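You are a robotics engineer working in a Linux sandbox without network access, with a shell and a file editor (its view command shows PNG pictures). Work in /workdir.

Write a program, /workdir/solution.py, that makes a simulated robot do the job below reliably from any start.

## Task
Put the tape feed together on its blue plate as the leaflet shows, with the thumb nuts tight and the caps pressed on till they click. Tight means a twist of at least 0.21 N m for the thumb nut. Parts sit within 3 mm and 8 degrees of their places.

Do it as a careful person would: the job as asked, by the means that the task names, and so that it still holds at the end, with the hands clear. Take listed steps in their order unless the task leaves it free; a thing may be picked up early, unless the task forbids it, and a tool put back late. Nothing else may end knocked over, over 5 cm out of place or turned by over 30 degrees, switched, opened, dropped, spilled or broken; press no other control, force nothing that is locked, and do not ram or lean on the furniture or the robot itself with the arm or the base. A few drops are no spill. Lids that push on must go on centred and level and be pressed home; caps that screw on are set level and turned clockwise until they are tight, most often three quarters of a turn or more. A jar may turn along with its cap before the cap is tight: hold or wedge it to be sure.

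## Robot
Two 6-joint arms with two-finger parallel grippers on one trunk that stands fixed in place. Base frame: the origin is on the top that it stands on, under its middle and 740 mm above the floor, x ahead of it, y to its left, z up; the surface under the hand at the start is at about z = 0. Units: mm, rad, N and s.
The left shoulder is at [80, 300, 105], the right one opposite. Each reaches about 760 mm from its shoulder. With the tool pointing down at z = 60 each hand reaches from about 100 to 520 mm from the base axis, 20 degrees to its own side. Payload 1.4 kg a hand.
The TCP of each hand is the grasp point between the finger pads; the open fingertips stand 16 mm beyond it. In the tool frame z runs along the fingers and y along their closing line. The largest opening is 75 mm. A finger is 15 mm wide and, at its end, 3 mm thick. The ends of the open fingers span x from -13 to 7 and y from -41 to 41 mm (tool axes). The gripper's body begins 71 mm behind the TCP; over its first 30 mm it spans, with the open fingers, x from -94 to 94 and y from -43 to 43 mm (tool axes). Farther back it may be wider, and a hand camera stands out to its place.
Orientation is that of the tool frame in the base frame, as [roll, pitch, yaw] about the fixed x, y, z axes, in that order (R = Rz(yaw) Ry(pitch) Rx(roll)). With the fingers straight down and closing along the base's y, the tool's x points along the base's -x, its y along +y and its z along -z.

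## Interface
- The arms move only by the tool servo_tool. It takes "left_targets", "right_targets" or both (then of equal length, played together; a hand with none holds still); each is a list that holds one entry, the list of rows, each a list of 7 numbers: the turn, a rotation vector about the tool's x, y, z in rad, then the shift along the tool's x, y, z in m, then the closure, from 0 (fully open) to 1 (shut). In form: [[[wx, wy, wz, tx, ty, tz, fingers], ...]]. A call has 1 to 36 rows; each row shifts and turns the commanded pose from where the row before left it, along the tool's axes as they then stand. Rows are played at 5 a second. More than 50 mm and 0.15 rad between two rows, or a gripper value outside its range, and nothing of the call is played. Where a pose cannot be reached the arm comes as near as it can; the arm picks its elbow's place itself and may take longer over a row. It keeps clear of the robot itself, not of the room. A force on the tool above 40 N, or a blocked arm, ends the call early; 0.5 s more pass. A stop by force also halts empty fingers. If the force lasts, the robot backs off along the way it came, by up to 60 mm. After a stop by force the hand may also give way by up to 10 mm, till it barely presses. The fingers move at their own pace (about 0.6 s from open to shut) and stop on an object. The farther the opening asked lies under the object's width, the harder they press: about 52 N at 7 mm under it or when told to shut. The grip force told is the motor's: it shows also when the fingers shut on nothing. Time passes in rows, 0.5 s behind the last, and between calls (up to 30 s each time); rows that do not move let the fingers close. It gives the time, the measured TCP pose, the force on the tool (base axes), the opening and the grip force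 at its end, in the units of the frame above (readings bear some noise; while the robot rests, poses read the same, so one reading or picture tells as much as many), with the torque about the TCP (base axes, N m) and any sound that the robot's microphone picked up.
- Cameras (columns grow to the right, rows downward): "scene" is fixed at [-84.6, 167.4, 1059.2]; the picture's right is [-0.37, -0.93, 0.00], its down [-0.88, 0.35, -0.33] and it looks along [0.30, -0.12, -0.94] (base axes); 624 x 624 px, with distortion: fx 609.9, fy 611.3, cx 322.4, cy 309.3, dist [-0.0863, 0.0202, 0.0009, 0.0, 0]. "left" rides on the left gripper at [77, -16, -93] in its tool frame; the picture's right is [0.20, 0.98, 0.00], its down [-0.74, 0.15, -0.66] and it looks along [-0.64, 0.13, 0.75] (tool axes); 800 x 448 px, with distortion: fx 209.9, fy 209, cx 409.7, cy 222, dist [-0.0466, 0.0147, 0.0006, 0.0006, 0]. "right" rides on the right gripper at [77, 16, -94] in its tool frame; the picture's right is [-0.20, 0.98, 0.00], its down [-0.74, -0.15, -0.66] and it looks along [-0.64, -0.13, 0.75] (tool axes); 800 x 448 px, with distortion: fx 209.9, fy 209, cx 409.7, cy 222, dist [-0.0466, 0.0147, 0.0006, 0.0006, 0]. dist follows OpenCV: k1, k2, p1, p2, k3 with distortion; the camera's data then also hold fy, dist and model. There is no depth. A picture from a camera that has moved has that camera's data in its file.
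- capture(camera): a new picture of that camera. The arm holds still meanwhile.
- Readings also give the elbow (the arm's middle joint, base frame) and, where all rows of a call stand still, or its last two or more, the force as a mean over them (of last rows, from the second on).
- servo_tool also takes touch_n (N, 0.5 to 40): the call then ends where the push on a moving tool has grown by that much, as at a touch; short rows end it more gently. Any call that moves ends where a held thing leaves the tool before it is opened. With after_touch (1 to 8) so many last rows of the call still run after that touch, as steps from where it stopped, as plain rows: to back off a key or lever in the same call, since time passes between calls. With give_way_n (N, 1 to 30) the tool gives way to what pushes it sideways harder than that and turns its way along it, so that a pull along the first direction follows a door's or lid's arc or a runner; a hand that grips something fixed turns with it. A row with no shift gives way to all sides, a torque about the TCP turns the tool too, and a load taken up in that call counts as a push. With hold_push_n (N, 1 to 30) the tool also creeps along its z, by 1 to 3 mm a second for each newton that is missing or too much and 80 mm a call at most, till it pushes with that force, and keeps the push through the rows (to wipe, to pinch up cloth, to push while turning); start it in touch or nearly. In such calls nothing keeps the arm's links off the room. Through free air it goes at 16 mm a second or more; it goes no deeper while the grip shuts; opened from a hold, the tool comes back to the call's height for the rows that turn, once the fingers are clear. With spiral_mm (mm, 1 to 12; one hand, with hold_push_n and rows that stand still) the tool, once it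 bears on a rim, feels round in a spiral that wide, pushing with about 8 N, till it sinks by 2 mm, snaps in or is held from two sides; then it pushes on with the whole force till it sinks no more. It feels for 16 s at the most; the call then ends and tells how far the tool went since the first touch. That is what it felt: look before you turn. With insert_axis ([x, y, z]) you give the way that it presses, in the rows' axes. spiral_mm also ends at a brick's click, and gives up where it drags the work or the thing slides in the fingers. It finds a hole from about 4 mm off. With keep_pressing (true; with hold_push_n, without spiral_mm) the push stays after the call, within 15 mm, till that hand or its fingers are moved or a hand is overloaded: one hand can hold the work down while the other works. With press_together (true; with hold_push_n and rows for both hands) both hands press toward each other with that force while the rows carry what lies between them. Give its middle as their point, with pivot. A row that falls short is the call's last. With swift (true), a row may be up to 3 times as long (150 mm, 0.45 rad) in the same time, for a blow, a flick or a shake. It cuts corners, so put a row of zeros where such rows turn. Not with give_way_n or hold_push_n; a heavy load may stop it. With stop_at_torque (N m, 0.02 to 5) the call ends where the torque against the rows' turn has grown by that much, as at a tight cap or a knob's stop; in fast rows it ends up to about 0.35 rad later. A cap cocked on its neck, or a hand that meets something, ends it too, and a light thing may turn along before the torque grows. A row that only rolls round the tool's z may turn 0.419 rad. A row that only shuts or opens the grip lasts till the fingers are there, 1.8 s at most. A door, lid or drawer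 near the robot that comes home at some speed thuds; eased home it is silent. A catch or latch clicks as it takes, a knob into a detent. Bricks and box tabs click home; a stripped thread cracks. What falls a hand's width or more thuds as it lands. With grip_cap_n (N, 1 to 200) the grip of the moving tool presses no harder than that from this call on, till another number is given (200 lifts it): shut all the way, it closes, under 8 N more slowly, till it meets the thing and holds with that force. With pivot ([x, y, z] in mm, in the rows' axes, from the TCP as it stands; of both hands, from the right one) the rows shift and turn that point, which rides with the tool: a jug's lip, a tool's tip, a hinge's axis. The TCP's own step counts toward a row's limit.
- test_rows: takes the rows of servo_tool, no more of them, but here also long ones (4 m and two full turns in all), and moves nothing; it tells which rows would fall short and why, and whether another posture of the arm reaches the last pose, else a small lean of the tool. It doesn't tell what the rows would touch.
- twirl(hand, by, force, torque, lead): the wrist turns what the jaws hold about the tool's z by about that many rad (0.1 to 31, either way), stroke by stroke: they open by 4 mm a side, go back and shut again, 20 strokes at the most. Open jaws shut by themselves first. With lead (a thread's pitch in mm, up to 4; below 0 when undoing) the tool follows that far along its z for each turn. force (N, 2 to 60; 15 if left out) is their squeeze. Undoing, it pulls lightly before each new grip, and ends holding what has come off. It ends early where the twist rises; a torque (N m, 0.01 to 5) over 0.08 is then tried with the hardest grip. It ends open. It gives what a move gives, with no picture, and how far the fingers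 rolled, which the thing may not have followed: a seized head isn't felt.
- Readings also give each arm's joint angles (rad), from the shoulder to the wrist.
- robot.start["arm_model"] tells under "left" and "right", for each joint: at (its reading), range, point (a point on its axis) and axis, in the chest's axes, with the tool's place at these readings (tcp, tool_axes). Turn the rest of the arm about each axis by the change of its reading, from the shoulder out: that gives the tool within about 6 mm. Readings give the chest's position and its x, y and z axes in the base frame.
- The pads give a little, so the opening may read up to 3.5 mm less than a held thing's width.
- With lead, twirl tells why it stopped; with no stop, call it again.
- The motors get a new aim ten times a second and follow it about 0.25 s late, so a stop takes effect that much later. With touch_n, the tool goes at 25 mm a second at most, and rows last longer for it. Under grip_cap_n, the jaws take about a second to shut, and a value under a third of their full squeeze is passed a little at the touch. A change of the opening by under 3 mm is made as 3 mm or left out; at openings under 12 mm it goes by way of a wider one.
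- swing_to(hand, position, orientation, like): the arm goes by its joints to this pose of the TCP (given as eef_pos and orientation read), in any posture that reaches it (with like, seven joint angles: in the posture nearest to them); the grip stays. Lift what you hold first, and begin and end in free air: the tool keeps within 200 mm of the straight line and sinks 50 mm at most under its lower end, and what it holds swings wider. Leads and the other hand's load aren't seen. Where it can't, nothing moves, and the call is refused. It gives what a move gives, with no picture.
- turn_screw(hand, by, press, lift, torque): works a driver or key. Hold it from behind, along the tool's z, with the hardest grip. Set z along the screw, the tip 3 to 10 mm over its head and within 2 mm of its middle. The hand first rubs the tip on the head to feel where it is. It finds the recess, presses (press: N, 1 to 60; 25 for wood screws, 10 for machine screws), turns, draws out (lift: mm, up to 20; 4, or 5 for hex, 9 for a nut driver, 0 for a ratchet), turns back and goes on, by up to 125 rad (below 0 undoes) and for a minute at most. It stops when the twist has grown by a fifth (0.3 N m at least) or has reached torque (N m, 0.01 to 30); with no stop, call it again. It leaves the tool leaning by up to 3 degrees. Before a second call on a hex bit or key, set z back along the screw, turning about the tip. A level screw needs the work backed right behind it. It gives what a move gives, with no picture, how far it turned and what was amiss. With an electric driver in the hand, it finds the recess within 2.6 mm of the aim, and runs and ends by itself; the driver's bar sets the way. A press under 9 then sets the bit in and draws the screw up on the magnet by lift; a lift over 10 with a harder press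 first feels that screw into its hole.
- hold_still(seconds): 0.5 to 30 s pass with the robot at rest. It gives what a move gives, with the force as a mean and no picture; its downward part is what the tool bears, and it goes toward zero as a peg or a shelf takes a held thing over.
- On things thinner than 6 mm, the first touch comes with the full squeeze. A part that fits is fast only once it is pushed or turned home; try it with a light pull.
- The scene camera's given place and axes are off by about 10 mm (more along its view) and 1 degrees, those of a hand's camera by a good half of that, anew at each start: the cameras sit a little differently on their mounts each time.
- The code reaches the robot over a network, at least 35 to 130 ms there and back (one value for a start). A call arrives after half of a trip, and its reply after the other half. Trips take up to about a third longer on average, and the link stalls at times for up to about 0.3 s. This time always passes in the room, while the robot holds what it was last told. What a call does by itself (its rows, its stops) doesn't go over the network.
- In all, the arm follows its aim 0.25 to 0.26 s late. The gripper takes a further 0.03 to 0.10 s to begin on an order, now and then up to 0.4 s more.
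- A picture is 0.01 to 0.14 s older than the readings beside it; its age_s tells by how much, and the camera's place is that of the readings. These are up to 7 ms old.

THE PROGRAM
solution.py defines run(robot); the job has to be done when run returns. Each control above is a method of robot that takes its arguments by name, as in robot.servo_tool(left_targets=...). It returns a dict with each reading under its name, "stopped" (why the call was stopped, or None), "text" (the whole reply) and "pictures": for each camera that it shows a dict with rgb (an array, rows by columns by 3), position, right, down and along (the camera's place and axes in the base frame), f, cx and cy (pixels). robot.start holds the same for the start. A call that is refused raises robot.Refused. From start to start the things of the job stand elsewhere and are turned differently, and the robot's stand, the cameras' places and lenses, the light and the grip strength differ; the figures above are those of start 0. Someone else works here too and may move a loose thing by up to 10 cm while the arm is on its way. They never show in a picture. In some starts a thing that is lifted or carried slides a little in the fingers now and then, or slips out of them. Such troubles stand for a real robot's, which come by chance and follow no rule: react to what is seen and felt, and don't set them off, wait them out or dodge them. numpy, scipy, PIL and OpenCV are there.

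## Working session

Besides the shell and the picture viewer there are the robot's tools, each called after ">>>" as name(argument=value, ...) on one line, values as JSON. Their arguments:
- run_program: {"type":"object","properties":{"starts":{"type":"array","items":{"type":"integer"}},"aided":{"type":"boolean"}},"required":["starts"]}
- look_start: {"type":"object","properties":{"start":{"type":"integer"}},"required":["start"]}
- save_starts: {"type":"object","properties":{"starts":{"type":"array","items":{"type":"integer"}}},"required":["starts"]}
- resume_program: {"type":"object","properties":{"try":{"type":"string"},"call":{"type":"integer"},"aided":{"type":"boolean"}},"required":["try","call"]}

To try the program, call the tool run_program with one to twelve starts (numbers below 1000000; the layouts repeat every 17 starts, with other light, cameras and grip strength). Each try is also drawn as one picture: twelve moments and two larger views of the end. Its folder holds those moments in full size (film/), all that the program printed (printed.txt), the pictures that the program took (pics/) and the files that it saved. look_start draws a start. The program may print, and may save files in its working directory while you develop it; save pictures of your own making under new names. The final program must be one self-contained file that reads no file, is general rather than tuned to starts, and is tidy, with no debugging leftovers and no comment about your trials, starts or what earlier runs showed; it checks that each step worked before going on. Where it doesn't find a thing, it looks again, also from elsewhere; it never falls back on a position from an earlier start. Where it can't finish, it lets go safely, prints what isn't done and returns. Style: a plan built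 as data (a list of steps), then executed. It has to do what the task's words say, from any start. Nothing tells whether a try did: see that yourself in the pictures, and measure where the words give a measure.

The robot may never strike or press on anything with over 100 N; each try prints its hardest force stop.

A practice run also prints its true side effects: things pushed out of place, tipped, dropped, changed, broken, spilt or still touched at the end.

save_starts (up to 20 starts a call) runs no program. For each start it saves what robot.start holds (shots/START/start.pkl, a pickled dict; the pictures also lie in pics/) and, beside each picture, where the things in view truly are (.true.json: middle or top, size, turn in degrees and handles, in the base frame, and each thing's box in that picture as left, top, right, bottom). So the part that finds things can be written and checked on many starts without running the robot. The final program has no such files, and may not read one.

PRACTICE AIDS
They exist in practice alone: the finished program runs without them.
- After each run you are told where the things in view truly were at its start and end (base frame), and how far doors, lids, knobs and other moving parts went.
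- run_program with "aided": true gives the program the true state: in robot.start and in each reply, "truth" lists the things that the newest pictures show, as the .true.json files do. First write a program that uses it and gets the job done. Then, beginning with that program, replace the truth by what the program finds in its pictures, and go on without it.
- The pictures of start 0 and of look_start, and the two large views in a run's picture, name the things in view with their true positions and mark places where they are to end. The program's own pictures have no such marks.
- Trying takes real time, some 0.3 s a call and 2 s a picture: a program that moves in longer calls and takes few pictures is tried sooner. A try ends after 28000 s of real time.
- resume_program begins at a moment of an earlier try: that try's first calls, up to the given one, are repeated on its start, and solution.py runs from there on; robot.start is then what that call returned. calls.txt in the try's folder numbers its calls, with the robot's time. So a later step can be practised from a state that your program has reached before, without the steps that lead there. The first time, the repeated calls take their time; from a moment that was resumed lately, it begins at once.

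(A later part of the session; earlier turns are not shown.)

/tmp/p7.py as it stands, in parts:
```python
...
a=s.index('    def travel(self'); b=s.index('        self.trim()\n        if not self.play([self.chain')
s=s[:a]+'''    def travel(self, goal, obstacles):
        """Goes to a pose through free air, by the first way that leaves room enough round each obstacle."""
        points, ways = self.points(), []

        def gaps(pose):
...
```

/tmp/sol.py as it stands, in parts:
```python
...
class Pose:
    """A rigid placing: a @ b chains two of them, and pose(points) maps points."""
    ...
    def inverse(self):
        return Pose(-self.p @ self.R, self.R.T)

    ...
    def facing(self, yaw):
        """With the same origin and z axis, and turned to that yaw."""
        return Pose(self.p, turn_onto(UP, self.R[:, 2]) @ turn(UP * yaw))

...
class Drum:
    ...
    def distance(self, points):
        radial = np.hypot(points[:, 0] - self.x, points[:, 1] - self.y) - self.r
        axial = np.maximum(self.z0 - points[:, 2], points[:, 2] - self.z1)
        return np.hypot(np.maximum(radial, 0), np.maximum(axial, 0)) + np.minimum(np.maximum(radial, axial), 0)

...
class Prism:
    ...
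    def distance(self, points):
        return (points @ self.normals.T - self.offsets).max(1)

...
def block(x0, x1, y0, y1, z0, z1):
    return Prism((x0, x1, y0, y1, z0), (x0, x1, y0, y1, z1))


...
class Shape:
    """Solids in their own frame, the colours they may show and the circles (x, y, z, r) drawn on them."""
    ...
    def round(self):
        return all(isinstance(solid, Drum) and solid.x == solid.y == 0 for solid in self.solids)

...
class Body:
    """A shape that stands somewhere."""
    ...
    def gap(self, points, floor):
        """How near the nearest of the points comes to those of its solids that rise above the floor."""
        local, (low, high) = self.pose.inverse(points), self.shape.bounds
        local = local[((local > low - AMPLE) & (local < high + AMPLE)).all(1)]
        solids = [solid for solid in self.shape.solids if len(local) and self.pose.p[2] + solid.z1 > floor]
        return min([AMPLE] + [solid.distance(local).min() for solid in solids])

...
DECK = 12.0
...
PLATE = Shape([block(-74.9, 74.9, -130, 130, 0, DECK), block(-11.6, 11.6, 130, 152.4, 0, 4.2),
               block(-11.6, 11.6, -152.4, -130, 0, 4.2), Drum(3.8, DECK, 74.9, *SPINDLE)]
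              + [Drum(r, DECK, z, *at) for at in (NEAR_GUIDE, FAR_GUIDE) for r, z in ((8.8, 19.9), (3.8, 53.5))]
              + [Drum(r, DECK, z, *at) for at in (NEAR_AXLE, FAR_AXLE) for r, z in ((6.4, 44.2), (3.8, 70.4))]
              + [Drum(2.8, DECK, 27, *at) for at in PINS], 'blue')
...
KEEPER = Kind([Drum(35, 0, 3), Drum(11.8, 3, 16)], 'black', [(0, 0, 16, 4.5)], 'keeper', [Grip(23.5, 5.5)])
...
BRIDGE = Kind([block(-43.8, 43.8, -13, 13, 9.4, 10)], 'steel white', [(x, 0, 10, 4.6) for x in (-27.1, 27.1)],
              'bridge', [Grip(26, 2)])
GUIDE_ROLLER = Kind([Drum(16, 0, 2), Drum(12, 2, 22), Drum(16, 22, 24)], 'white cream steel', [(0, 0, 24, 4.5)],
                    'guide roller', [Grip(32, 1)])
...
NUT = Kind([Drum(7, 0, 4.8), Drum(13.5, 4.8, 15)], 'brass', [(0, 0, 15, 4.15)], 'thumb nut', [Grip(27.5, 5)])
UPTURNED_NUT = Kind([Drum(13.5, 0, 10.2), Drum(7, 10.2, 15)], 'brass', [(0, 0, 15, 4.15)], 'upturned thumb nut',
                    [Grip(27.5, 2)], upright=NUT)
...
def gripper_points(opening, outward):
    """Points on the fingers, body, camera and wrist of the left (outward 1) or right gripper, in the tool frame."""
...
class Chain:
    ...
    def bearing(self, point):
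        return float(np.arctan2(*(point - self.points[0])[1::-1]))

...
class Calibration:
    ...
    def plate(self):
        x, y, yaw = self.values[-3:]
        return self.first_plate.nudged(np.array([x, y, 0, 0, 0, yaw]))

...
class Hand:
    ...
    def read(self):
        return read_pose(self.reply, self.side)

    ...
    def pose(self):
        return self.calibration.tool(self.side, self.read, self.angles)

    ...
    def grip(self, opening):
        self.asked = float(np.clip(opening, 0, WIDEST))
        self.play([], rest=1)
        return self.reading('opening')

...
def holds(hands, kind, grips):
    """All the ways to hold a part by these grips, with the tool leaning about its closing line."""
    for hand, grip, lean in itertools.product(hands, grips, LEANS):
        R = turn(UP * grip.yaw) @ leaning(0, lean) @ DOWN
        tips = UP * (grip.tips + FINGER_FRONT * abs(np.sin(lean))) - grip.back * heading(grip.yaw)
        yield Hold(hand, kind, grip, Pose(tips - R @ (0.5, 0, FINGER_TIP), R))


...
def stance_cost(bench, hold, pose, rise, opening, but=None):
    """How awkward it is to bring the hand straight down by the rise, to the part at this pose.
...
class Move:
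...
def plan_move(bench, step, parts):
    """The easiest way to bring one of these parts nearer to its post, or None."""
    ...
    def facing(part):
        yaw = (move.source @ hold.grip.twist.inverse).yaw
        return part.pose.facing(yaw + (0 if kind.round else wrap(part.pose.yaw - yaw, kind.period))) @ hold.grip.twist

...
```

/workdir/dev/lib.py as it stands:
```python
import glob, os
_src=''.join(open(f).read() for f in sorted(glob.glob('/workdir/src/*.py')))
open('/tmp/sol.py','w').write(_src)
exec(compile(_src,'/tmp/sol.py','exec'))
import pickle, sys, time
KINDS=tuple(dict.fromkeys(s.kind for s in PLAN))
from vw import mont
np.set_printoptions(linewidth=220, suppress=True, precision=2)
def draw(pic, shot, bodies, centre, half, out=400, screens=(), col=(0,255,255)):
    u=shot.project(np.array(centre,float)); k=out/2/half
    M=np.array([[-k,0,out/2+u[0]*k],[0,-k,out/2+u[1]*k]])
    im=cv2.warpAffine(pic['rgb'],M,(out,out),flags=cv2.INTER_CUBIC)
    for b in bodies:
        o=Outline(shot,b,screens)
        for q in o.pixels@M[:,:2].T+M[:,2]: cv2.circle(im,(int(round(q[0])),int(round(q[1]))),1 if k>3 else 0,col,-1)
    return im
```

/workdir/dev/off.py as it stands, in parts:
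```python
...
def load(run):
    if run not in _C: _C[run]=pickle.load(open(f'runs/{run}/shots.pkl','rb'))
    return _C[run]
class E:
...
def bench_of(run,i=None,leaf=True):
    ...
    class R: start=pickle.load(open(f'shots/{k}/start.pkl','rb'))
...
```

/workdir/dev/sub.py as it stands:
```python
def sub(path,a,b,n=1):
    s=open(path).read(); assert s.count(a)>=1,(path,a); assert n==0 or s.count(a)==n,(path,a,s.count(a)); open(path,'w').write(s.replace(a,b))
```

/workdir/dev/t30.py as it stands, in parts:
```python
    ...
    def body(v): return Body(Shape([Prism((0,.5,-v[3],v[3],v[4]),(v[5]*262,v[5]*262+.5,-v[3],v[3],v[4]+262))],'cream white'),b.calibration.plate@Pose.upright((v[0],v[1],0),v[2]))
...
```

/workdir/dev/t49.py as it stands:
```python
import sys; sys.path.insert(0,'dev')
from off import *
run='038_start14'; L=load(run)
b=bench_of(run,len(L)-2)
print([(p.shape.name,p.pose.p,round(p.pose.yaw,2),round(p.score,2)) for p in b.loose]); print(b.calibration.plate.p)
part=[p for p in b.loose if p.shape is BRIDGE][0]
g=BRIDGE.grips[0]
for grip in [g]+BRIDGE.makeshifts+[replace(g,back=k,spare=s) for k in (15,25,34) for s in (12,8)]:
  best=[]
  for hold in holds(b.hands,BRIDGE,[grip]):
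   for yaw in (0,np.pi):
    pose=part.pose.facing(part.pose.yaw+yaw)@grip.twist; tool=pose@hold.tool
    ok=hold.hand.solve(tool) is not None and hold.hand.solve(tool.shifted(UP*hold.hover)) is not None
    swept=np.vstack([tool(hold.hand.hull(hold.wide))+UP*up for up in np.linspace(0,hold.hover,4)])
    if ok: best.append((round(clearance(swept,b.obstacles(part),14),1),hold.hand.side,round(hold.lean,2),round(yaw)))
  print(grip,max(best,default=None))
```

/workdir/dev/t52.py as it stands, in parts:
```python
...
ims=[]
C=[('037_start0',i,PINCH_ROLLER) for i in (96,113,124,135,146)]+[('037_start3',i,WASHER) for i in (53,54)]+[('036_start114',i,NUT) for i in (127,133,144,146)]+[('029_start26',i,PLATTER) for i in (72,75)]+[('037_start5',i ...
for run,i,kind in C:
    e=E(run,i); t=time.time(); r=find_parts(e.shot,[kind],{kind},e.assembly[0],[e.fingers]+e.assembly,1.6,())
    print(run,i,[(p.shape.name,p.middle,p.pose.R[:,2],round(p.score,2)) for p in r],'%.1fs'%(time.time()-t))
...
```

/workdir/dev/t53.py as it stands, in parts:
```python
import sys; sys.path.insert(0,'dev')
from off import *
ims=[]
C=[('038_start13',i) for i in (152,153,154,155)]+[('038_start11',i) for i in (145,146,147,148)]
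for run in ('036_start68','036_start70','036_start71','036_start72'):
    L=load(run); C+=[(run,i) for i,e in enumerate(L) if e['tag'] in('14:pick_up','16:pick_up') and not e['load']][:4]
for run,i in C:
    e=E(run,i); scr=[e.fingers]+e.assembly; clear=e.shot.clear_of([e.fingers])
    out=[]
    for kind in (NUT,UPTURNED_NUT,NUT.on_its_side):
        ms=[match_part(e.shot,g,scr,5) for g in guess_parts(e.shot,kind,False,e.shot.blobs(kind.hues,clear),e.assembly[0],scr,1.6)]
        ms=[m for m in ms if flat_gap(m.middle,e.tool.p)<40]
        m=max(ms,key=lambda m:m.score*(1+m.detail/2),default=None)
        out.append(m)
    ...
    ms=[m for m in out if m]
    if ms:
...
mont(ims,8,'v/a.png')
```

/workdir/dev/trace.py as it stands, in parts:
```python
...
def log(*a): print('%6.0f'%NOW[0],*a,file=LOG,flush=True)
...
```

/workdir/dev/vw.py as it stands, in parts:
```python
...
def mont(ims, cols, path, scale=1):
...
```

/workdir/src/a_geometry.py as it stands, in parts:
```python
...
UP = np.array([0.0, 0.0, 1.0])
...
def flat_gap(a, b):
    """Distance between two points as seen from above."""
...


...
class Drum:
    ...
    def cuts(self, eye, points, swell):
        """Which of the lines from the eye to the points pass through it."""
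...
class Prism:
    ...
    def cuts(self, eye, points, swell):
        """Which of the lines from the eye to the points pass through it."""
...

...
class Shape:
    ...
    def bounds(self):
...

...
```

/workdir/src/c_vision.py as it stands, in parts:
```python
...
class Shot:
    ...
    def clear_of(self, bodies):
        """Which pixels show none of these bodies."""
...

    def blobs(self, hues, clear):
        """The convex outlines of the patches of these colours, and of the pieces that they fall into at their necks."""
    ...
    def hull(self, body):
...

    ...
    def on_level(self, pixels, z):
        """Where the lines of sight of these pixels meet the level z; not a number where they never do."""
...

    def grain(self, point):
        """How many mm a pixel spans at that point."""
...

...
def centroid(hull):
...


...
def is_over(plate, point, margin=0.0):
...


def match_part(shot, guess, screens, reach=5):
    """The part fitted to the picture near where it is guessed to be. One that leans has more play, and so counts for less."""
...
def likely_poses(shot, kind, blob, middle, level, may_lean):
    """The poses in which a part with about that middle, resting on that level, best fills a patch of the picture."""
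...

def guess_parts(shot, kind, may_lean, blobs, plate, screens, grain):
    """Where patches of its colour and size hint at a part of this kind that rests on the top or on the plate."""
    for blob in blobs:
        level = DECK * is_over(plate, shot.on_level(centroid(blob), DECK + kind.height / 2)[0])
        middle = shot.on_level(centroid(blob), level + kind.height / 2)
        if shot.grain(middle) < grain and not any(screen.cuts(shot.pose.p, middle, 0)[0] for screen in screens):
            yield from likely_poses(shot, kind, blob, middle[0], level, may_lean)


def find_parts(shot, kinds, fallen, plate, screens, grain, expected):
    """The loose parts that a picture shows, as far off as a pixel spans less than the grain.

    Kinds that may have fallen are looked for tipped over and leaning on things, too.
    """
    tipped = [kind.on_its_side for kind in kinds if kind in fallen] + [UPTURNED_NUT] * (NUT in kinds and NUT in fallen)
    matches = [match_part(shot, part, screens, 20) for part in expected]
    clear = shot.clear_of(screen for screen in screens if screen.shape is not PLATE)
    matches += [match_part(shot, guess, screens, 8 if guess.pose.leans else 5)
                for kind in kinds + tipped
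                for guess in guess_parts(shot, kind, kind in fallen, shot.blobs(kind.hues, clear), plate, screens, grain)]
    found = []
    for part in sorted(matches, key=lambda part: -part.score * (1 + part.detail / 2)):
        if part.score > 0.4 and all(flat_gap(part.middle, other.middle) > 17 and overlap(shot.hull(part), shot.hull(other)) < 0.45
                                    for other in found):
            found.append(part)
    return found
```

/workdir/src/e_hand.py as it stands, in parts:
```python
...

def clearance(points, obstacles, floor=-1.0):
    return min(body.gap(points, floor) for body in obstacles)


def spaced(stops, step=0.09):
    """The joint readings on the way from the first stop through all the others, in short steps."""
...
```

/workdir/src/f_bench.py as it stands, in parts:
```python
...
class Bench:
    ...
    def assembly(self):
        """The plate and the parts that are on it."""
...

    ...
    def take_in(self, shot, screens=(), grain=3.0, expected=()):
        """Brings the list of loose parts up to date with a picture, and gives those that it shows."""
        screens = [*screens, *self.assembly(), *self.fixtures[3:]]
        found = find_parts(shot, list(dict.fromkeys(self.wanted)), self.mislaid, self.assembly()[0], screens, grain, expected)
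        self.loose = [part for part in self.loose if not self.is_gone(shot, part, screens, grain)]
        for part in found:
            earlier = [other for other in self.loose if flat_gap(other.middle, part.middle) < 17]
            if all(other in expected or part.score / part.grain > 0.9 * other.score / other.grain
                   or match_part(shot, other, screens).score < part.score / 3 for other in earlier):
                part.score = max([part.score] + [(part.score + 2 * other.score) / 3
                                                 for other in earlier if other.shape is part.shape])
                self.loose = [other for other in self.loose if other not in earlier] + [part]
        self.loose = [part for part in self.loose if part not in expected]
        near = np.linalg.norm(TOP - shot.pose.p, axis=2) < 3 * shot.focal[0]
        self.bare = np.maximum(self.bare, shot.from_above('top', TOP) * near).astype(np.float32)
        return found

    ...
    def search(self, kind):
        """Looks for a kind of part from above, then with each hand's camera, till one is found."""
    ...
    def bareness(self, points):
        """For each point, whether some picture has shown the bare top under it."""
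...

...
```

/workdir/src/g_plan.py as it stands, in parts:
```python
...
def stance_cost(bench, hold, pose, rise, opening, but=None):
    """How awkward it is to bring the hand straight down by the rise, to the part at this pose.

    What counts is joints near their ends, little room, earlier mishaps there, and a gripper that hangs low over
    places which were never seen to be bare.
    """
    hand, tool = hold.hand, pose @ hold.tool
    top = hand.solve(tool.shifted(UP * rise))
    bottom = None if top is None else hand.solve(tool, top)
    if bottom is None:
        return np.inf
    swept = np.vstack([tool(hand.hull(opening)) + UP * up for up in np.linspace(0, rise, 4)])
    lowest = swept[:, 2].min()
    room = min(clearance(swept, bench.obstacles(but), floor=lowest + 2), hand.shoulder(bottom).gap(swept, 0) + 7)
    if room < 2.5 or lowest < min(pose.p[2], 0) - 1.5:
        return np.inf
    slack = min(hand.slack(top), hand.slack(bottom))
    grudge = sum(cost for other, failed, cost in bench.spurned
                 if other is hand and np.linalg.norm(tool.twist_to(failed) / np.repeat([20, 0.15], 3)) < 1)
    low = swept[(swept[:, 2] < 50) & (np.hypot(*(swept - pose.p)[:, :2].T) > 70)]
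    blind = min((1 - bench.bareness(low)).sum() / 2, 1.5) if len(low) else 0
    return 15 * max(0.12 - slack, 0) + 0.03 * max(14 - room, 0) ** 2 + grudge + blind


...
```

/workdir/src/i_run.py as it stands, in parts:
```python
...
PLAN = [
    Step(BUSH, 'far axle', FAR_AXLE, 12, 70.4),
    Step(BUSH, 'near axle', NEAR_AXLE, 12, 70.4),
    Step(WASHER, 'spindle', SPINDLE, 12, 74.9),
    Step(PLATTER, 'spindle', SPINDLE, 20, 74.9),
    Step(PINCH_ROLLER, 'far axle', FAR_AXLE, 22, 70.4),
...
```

View /workdir/v/a.png

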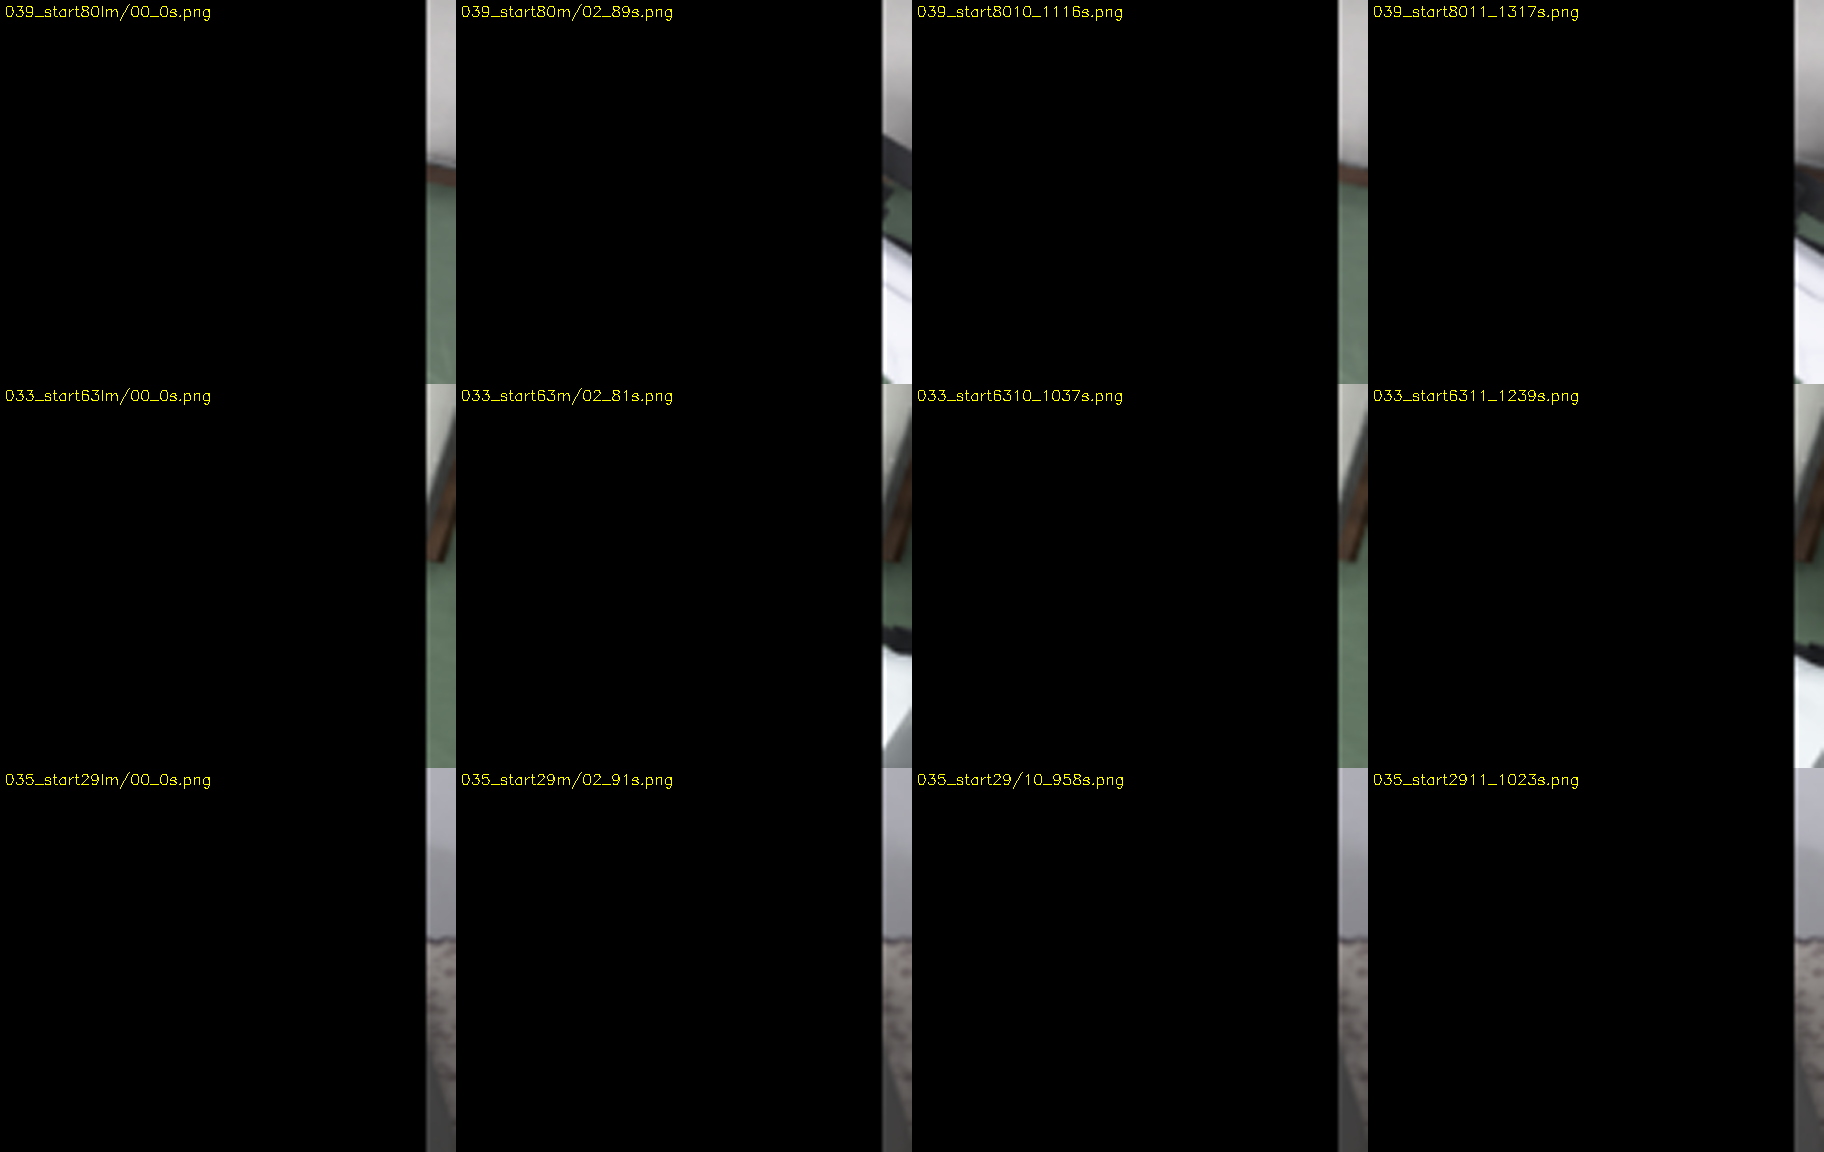

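```bash
cd /workdir && ls runs/039_start80/pics/*scene.png; python - <<'E'
import glob,cv2,numpy as np,sys
sys.path.insert(0,'dev')
from vw import mont
ims=[]
fs=sorted(glob.glob('runs/039_start80/pics/*scene.png'))
for f in fs[:3]:
    im=cv2.imread(f)[:,:,::-1]
    c=cv2.resize(np.ascontiguousarray(im[190:330,10:190]),(450,350),interpolation=cv2.INTER_CUBIC); cv2.putText(c,f[-14:],(4,16),0,0.5,(255,255,0)); ims.append(c)
im=cv2.imread('runs/039_start80/film/11_1317s.png')[:,120:520,::-1]; im=cv2.resize(np.ascontiguousarray(im),(624,624),interpolation=cv2.INTER_CUBIC)
ims.append(cv2.resize(np.ascontiguousarray(im[190:330,10:190]),(450,350),interpolation=cv2.INTER_CUBIC))
mont(ims,4,'v/a.png')
E
```

```text
runs/039_start80/pics/000_scene.png
runs/039_start80/pics/059_scene.png
runs/039_start80/pics/289_scene.png
```

View /workdir/v/a.png

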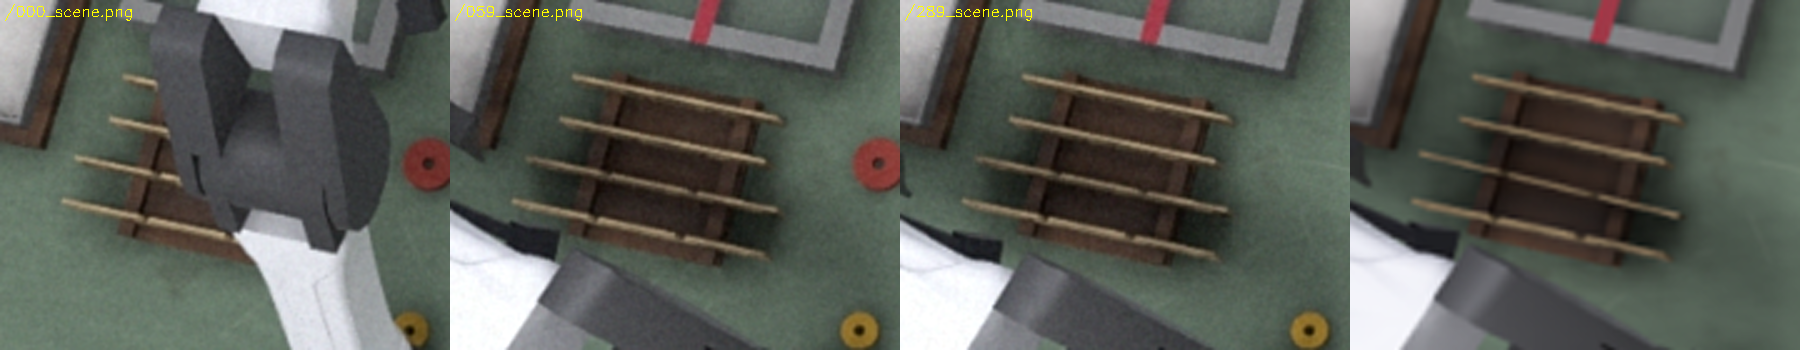

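```bash
cd /workdir && cat > dev/t54.py <<'E'
import sys; sys.path.insert(0,'dev')
from off import *
run='039_start80'; L=load(run)
P=Body(Shape([block(-2,2,-100,100,2,33)]),Pose((213,485,0)))
for i,e in enumerate(L):
    if e['side']!='left': continue
    T=Pose(*e['tool']); pts=T(gripper_points(round(e['opening']),1.0)); d=P.shape.solids[0].distance(P.pose.inverse(pts)); 
    if d.min()<70: print(i,e['tag'],round(e['t']),T.p,'tilt %.2f yaw %.2f'%(np.pi-T.tilt,T.yaw),round(d.min(),1),pts[d.argmin()],T.inverse(pts[d.argmin()]))
E
python dev/t54.py; grep -n "allowed_move" runs/039_start80/log.txt | cut -c1-200
```

```text
31 2:pick_up 187 [263.12 327.49  71.02] tilt 0.01 yaw 0.13 36.6 [251.59 362.57  64.37] [ 7.   36.19  7.  ]
32 2:pick_up 190 [267.49 323.72  23.53] tilt 0.00 yaw 0.12 39.0 [254.02 377.06  71.57] [  7.    54.61 -48.  ]
33 2:pick_up 194 [270.84 323.46  68.09] tilt 0.02 yaw 0.13 45.4 [260.42 347.29  73.98] [ 7.   25.02 -6.  ]
114 16:pick_up 1095 [146.02 314.38  68.44] tilt 0.56 yaw 0.35 34.1 [176.9  354.91  66.73] [-37.44  27.5  -21.  ]
115 16:pick_up 1098 [146.44 308.12  30.27] tilt 0.57 yaw 0.37 4.7 [219.73 391.11  36.02] [-79.47  51.1  -58.  ]
116 16:pick_up 1102 [152.51 310.19  64.86] tilt 0.53 yaw 0.37 34.9 [193.09 356.4   67.85] [-45.51  28.64 -30.  ]
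93:    89    allowed_move -> cost 1.6 right lean 0.00 grip(24,0) from [ 395.  -126.5   -0.1] yaw -0.60 score 0.81 to [339.5 -49.2  12. ] yaw 0.19 final True
112:   136    allowed_move -> cost 1.8 right lean 0.48 grip(24,0) from [ 601.7 -277.8    0. ] yaw -0.23 score 0.97 to [284.9 -49.1  12. ] yaw 0.84 final True
131:   184    allowed_move -> cost 0.3 left lean 0.00 grip(40,0) from [265.3 326.   -0.1] yaw 0.13 score 0.99 to [328.1  97.6  12. ] yaw -0.65 final True
150:   214    allowed_move -> cost 0.1 left lean 0.00 grip(24,0) from [101.3 105.8   0.3] yaw -1.36 score 0.97 to [328.1  97.5  20. ] yaw -0.65 final True
169:   256    allowed_move -> cost 0.7 right lean 0.00 grip(51,0) from [157.1 -85.   -0.4] yaw 1.15 score 0.86 to [339.2 -49.9  22. ] yaw 0.73 final True
192:   301    allowed_move -> cost 0.4 right lean 0.00 grip(51,0) from [ 277.6 -213.8   -0.1] yaw 0.38 score 0.99 to [284.4 -49.8  22. ] yaw 0.03 final True
244:   335    allowed_move -> cost 1.2 right lean 0.12 grip(51,0) from [ 289. -209.    0.] yaw 0.38 score 0.92 to [284.4 -49.8  22. ] yaw 0.30 final True
263:   370    allowed_move -> cost 0.4 right lean 0.12 grip(32,0) from [ 467.8 -291.    -0.1] yaw 0.02 score 1.00 to [357.3   3.8  20. ] yaw 0.80 final True
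282:   400    allowed_move -> cost 0.2 right lean 0.00 grip(32,0) from [ 372.  -339.1   -0.2] yaw -0.12 score 0.92 to [264.2  35.   20. ] yaw 1.02 final True
301:   443    allowed_move -> cost 0.7 left lean 0.00 grip(57.5,0) from [421.4 166.9  -0.1] yaw -0.08 score 0.92 to [328.4  97.2  23. ] yaw -0.65 final True
324:   488    allowed_move -> cost 4.8 left lean 0.12 grip(26,0) from [420.3  21.4  -0.2] yaw -1.56 score 1.00 to [312.1 -49.8  44.4] yaw -0.01 final True
330:   500    allowed_move -> cost 6.1 right lean 0.24 grip(26,0,tight) from [418.7  20.7   0.8] yaw 1.58 score 1.00 to [165. -75.   0.] yaw 1.05 final False
341:   534    allowed_move -> cost 0.4 right lean 0.00 grip(26,0) from [165. -75.   0.] yaw 1.05 score 1.00 to [312.1 -49.8  44.4] yaw -0.01 final True
360:   569    allowed_move -> cost 0.4 left lean 0.00 grip(23.5,0) from [240.4 223.1   1.6] yaw -0.40 score 0.96 to [328.6  97.3  43. ] yaw -0.65 final True
379:   604    allowed_move -> cost 3.0 right lean 0.36 grip(56.4,0) from [ 242.7 -406.4   -1.3] yaw -0.54 score 0.90 to [ 311.7 -100.    12. ] yaw -0.01 final True
402:   636    allowed_move -> cost 0.7 right lean 0.12 grip(17.7,0) from [ 302.7 -340.    -0.1] yaw -0.16 score 0.95 to [357.9   4.8  45. ] yaw 0.80 final True
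425:   667    allowed_move -> cost 0.7 right lean 0.00 grip(17.7,0) from [ 346.7 -153.1    0.3] yaw -0.07 score 0.95 to [264.7  36.   45. ] yaw 1.02 final True
448:   710    allowed_move -> cost 0.7 left lean 0.00 grip(27.5,0) from [191.7  41.    0.6] yaw -1.37 score 0.91 to [328.9  97.9  58.7] yaw -0.64 final True
535:   900    allowed_move -> cost 0.6 right lean 0.00 grip(27.5,0) from [ 200.8 -209.2   -0.1] yaw 0.57 score 0.93 to [339.7 -49.3  54.6] yaw 0.73 final True
626:  1090    allowed_move -> cost 6.4 left lean 0.57 grip(27.5,0) from [137.3 307.   -0.1] yaw 0.36 score 0.75 to [190.   0.   0.] yaw -2.51 final False
637:  1118    allowed_move -> cost 0.4 left lean 0.12 grip(27.5,0) from [190.   0.   0.] yaw -1.16 score 1.00 to [285.2 -48.8  54.6] yaw -1.00 final True
```

```bash
cd /workdir && ls shots | tr '\n' ' '; cat dev/t49.py >/dev/null; cp -r shots/12 /tmp/s12; cat > dev/t55.py <<'E'
import sys; sys.path.insert(0,'dev')
from off import *
import off
run='039_start80'
b=bench_of(run,114)
P=Body(Shape([block(-2,2,-100,100,2,33),block(-36,-32,-100,100,2,33),block(32,36,-85,85,2,33)]),Pose((213,485,0)))
part=[p for p in b.loose if p.shape is NUT][0]; print(part.pose.p)
rows=[]
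for hold in holds(b.hands,NUT,NUT.grips+NUT.makeshifts):
    ahead=hold.hand.chain.bearing(part.pose.p)-hold.tool.yaw
    for roll in np.arange(-7,8)*0.27:
        pose=part.pose.facing(ahead+roll)@hold.grip.twist
        c=stance_cost(b,hold,pose,hold.hover,hold.wide,part)
        if c<np.inf:
            tool=pose@hold.tool; pts=tool(hold.hand.hull(hold.wide)); low=pts[(pts[:,2]<50)&(np.hypot(*(pts-pose.p)[:,:2].T)>70)]
            rows.append((round(c+0.5*abs(roll)+1.5*hold.lean+4*abs(hold.grip.slant),2),round(c,2),hold.hand.side,round(hold.lean,2),round(roll,2),hold.grip.spare,hold.grip.slant,round(P.gap(pts,0),1),round(float((1-b.bareness(low)).sum()),1) if len(low) else 0))
for r in sorted(rows)[:25]: print(r)
E
echo
```

```text
0 1 10 100 101 102 103 104 105 106 107 108 109 11 110 111 112 113 114 115 116 12 13 14 15 16 2 29 3 33 4 40 41 42 43 44 45 46 47 48 49 5 50 51 52 53 54 55 56 57 58 59 6 67 68 7 70 8 9 
```

>>> save_starts(starts=[80,84])

```text
shots/80: start.pkl, pics/000_scene.true.json, pics/000_right.true.json, pics/000_left.true.json
shots/84: start.pkl, pics/000_scene.true.json, pics/000_right.true.json, pics/000_left.true.json
```

```bash
cd /workdir && python dev/t55.py
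```

```text
[137.26 307.    -0.11]
(np.float64(1.46), np.float64(0.01), 'left', 0.2, np.float64(0.54), 12, 0.22, 20.0, 0.0)
(np.float64(1.93), np.float32(0.0), 'right', 0.7, np.float64(0.0), 12, 0.22, 20.0, 0.0)
(np.float64(2.01), np.float64(0.42), 'left', 0.2, np.float64(0.81), 12, 0.22, 20.0, 0.0)
(np.float64(2.15), np.float64(0.27), 'left', 0.4, np.float64(0.81), 12, 0.22, np.float64(11.2), 0.0)
(np.float64(2.35), 1.5, 'left', 0.57, np.float64(0.0), 12, 0.0, 20.0, 8.1)
(np.float64(2.35), 1.5, 'left', 0.57, np.float64(0.0), 24.0, 0.0, np.float64(18.6), 7.3)
(np.float64(2.39), np.float64(0.81), 'left', 0.2, np.float64(-0.81), 12, -0.22, 20.0, 0.0)
(np.float64(2.49), 1.5, 'left', 0.57, np.float64(0.27), 12, 0.0, np.float64(1.6), 10.0)
(np.float64(2.49), 1.5, 'left', 0.57, np.float64(0.27), 24.0, 0.0, np.float64(-0.5), 8.7)
(np.float64(2.62), 1.5, 'left', 0.57, np.float64(0.54), 12, 0.0, np.float64(-1.6), 10.6)
(np.float64(2.63), np.float64(1.5), 'left', 0.57, np.float64(0.54), 24.0, 0.0, np.float64(-1.2), 15.5)
(np.float64(2.66), np.float64(1.96), 'left', 0.2, np.float64(0.81), 12, 0.0, np.float64(16.1), 0.0)
(np.float64(2.79), np.float64(1.8), 'left', 0.57, np.float64(-0.27), 12, 0.0, 20.0, 22.1)
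(np.float64(2.79), np.float64(1.8), 'left', 0.57, np.float64(-0.27), 24.0, 0.0, 20.0, 25.1)
(np.float64(2.95), np.float64(2.38), 'left', 0.2, np.float64(0.54), 12, 0.0, np.float64(15.9), 0.0)
(np.float64(2.95), np.float64(2.38), 'left', 0.2, np.float64(0.54), 24.0, 0.0, np.float64(15.9), 0.0)
(np.float64(3.08), np.float64(2.07), 'left', 0.4, np.float64(0.81), 12, 0.0, np.float64(7.1), 4.1)
(np.float64(3.14), np.float64(1.88), 'left', 0.57, np.float64(0.81), 12, 0.0, np.float64(-0.3), 10.4)
(np.float64(3.15), np.float64(1.27), 'left', 0.4, np.float64(-0.81), 12, -0.22, 20.0, 2.0)
(np.float64(3.23), 1.5, 'left', 0.57, np.float64(0.0), 12, -0.22, np.float64(14.9), 8.4)
(np.float64(3.23), 1.5, 'left', 0.57, np.float64(0.0), 12, 0.22, 20.0, 8.8)
(np.float64(3.23), np.float64(1.62), 'left', 0.4, np.float64(0.27), 12, 0.22, np.float64(19.4), 3.0)
(np.float64(3.25), 1.5, 'left', 0.4, np.float64(0.54), 12, 0.22, np.float64(14.8), 6.0)
(np.float64(3.35), np.float64(1.63), 'left', 0.2, np.float64(-1.08), 12, -0.22, 20.0, 0.0)
(np.float64(3.4), np.float64(1.68), 'left', 0.2, np.float64(1.08), 12, 0.22, 20.0, 0.0)
```

```bash
cd /workdir && sed -i 's|blind = min((1 - bench.bareness(low)).sum() / 2, 1.5)|blind = min((1 - bench.bareness(low)).sum() / 2, 3)|' src/g_plan.py && cat > dev/t56.py <<'E'
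import glob,re,numpy as np,collections
rows=[]
for f in sorted(glob.glob('runs/0[23]*/log.txt')):
    if f<'runs/027': continue
    L=open(f).read().split('\n'); cur=None
    for k,l in enumerate(L):
        if 'STEP' in l:
            cur=dict(run=f.split('/')[1],step=l.split()[2],tries=[],free=[],seq=[],stop=False) if 'nut' in l else None
            if cur: rows.append(cur)
        if not cur: continue
        if 'torque grew' in l: cur['stop']=True; cur['seq']=[]
        m=re.search(r'\. (\d+) p .* T \[([^\]]*)\] op (\S+) (\S+)',l)
        if m:
            t=float(m[2].split(',')[2]); 
            if cur['stop']: cur['seq'].append(t); cur['g']=float(m[4])
            elif int(m[1])>12 and float(m[4])>10: cur['free'].append(t)
        if 'tighten ->' in l: cur['tries'].append(max(cur['seq'],default=0)); cur['stop']=False; cur['ok']='True' in l
rows=[r for r in rows if r['tries']]
print(len(rows),collections.Counter(len(r['tries']) for r in rows))
for r in rows:
    if len(r['tries'])>=3: print(r['run'],r['step'],r['tries'],'grip',r['g'],'free %.2f'%np.median(r['free']),r['ok'])
fr=np.array([np.median(r['free']) for r in rows if r['free']]); print('free',np.percentile(fr,[0,5,50,95,100])); print('grip',np.percentile([r['g'] for r in rows],[0,5,50,95,100]))
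E
python dev/t56.py
```

```text
167 Counter({1: 134, 2: 29, 3: 2, 5: 1, 6: 1})
027_start22 14 [0.52, 0.33, 0.63] grip 50.5 free 0.06 True
029_start21 15 [0.43, 0.33, 0.61, 0.37, 0.53] grip 59.2 free 0.06 True
036_start74 14 [0.42, 0.39, 0.33, 0.31, 0.41, 0.46] grip 51.3 free 0.05 True
039_start84 15 [0.37, 0.39, 0.48] grip 49.9 free 0.05 True
free [0.03  0.04  0.05  0.065 0.075]
grip [40.7  42.1  50.4  56.87 59.2 ]
```

```bash
cd /workdir && cat > dev/t57.py <<'E'
import sys; sys.path.insert(0,'dev')
from off import *
ims=[]
for run,idx in (('038_start7',(119,120,121)),('038_start9',(197,198,199)),('037_start5',(82,83)),('038_start14',())):
    L=load(run); print(run,len(L),[(i,L[i]['tag']) for i in idx], L[-1]['tag'])
    for i in list(idx)+[len(L)-1]:
        e=E(run,i); sc='scene' in e.e['tag']
        im=draw(e.pic,e.shot,[],e.plate.p if sc else e.tool([0,0,40]),60 if sc else 130,300); cv2.putText(im,'%s %d'%(run,i),(4,16),0,0.5,(255,255,0)); ims.append(im)
mont(ims,6,'v/a.png')
E
python dev/t57.py
```

```text
038_start7 124 [(119, '9:pick_up'), (120, '9:height_on_post'), (121, '9:height_on_post')] 9:scene
038_start9 267 [(197, '10:pick_up'), (198, '10:height_on_post'), (199, '10:height_on_post')] 10:scene
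037_start5 267 [(82, '7:pick_up'), (83, '7:pick_up')] 7:scene
038_start14 97 [] 9:scene
```

View /workdir/v/a.png

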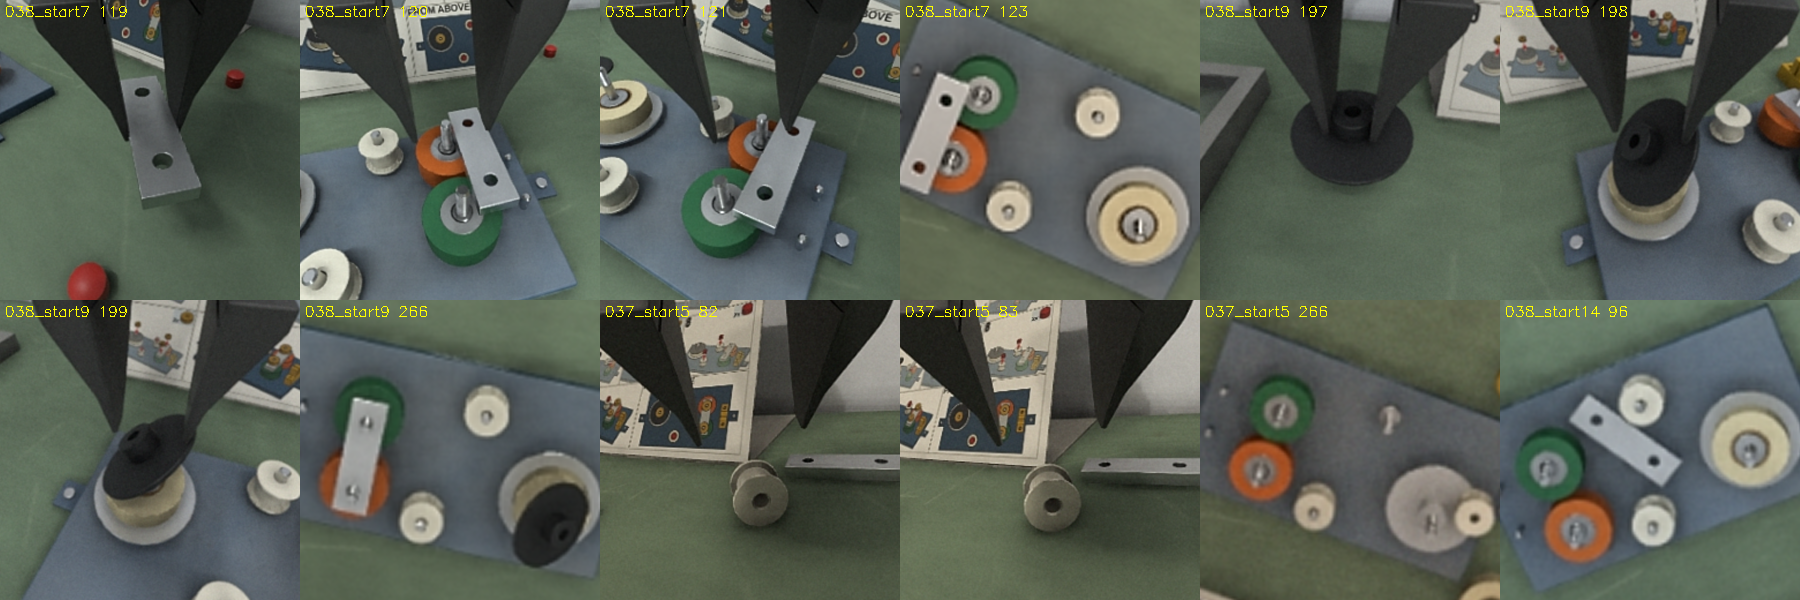

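```bash
cd /workdir && python - <<'E'
import sys; sys.path.insert(0,'dev')
from sub import sub
s=open('src/c_vision.py').read()
a=s.index('def guess_parts('); b=s.index('    found = []\n    for part in sorted(matches')
s=s[:a]+'''def resting_levels(shot, kind, pixel, assembly):
    """The heights on which a part that shows at this pixel may rest: that of the top or the plate, and of parts on it."""
    def foot(level):
        return shot.on_level(pixel, level + kind.height / 2) - UP * kind.height / 2

    tops = [(body.pose.p[2] + solid.z1, body.pose.inverse, solid) for body in assembly[1:] for solid in body.shape.solids]
    return {DECK * is_over(assembly[0], foot(DECK)[0])} | {2 * round(level / 2) for level, back, solid in tops
                                                           if solid.distance(back(foot(level)))[0] < kind.bounds[1][1]}


def guess_parts(shot, kind, has_fallen, blobs, assembly, screens, grain):
    """Where patches of its colour and size hint at a part of this kind."""
    for blob in blobs:
        for level in resting_levels(shot, kind, centroid(blob), assembly if has_fallen else assembly[:1]):
            middle = shot.on_level(centroid(blob), level + kind.height / 2)
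            if shot.grain(middle) < grain and not any(screen.cuts(shot.pose.p, middle, 0)[0] for screen in screens):
                yield from likely_poses(shot, kind, blob, middle[0], level, has_fallen)


def credit(part, assembly):
    """A match counts for less where it cuts into the assembly, and for nothing where it is one of its parts."""
    if any(body.shape in (part.shape, part.shape.upright) and flat_gap(part.middle, body.middle) < 17 for body in assembly):
        return 0.0
    return 1.0 if clearance(part.points, assembly) > -4 else 0.6


def find_parts(shot, kinds, fallen, assembly, screens, grain, expected):
    """The loose parts that a picture shows, as far off as a pixel spans less than the grain.

    Kinds that may have fallen are also looked for tipped over, leaning on things and on top of the assembly.
    """
    tipped = [kind.on_its_side for kind in kinds if kind in fallen] + [UPTURNED_NUT] * (NUT in kinds and NUT in fallen)
    clear = shot.clear_of(screen for screen in screens if screen.shape is not PLATE)
    matches = [match_part(shot, part, screens, 20) for part in expected]
    matches += [match_part(shot, guess, screens, 8 if guess.pose.leans else 5) for kind in kinds + tipped
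                for guess in guess_parts(shot, kind, kind in fallen, shot.blobs(kind.hues, clear), assembly, screens, grain)]
    for part in matches:
        part.score *= credit(part, assembly)
'''+s[b:]
open('src/c_vision.py','w').write(s)
sub('src/e_hand.py','''def clearance(points, obstacles, floor=-1.0):
    return min(body.gap(points, floor) for body in obstacles)


''','')
open('src/a_geometry.py','a').write('''def clearance(points, obstacles, floor=-1.0):
    return min(body.gap(points, floor) for body in obstacles)


''')
sub('src/f_bench.py',"self.mislaid, self.assembly()[0], screens","self.mislaid, self.assembly(), screens")
sub('dev/t52.py',"e.assembly[0],","e.assembly,"); sub('dev/t53.py',"e.assembly[0],","e.assembly,")
E
tail -12 src/a_geometry.py
cat > dev/t58.py <<'E'
import sys; sys.path.insert(0,'dev')
from off import *
ims=[]
for run,idx,kind,st in (('038_start7',(120,121,123),BRIDGE,9),('038_start9',(198,199,266),KEEPER,10),('037_start5',(266,),GUIDE_ROLLER,7),('038_start14',(96,),BRIDGE,9)):
    for i in idx:
        e=E(run,i); sc='scene' in e.e['tag']; t=time.time()
        asm=e.assembly[:st+1]
        r=find_parts(e.shot,[kind],{kind},asm,([] if sc else [e.fingers])+asm,3 if sc else 1.6,())
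        r=[p for p in r if flat_gap(p.middle,e.plate.p)<200]
        print(run,i,[(p.shape.name,p.pose.p,p.pose.R[:,2],round(p.score,2)) for p in r],'%.1fs'%(time.time()-t))
        im=draw(e.pic,e.shot,r,e.plate.p if sc else e.tool([0,0,40]),90 if sc else 130,300); cv2.putText(im,'%s %d'%(run,i),(4,16),0,0.5,(255,255,0)); ims.append(im)
        if r:
            b=bench_of(run,i); b.seated=b.seated[:st]; b.loose=[p for p in b.loose if flat_gap(p.middle,r[0].middle)>20]+r[:1]
            m=plan_move(b,PLAN[st],r[:1]); print('    move',m and (round(m.cost,1),m.hold.hand.side,round(m.hold.lean,2),m.hold.grip,m.final))
mont(ims,4,'v/a.png')
E
python dev/t58.py
```

```text
        solids = [solid for solid in self.shape.solids if len(local) and self.pose.p[2] + solid.z1 > floor]
        return min([AMPLE] + [solid.distance(local).min() for solid in solids])

    def cuts(self, eye, points, swell):
        back = self.pose.inverse
        return self.shape.cuts(back(eye), back(points), swell)


def clearance(points, obstacles, floor=-1.0):
    return min(body.gap(points, floor) for body in obstacles)


038_start7 120 [('bridge', array([367.89, -17.72,  41.37]), array([ 0.12, -0.02,  0.99]), 0.63)] 2.8s
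    move None
038_start7 121 [] 1.9s
038_start7 123 [('bridge', array([368.05, -17.98,  44.63]), array([-0., -0.,  1.]), 0.91), ('bridge', array([289.73,  79.01,  74.08]), array([0.63, 0.52, 0.58]), 0.41)] 3.9s
    move None
038_start9 198 [] 2.1s
038_start9 199 [] 0.7s
038_start9 266 [] 1.7s
037_start5 266 [('guide roller', array([361.4 , 145.6 ,  11.99]), array([-0.,  0.,  1.]), 0.61)] 3.3s
    move (np.float64(7.3), 'left', 0.6, Grip(width=32, tips=1, yaw=0.0, back=0.0, skew=0.0, slant=0.0, spare=24.0), True)
038_start14 96 [('bridge', array([ 344.23, -195.12,   12.69]), array([-0., -0.,  1.]), 0.95), ('bridge', array([ 387.44, -186.18,   62.31]), array([ 0.6 , -0.41,  0.69]), 0.43), ('bridge', array([ 309.42, -201.48,   43.96]), array([0.78, 0.19, 0.6 ]), 0.44)] 4.7s
    move None
```

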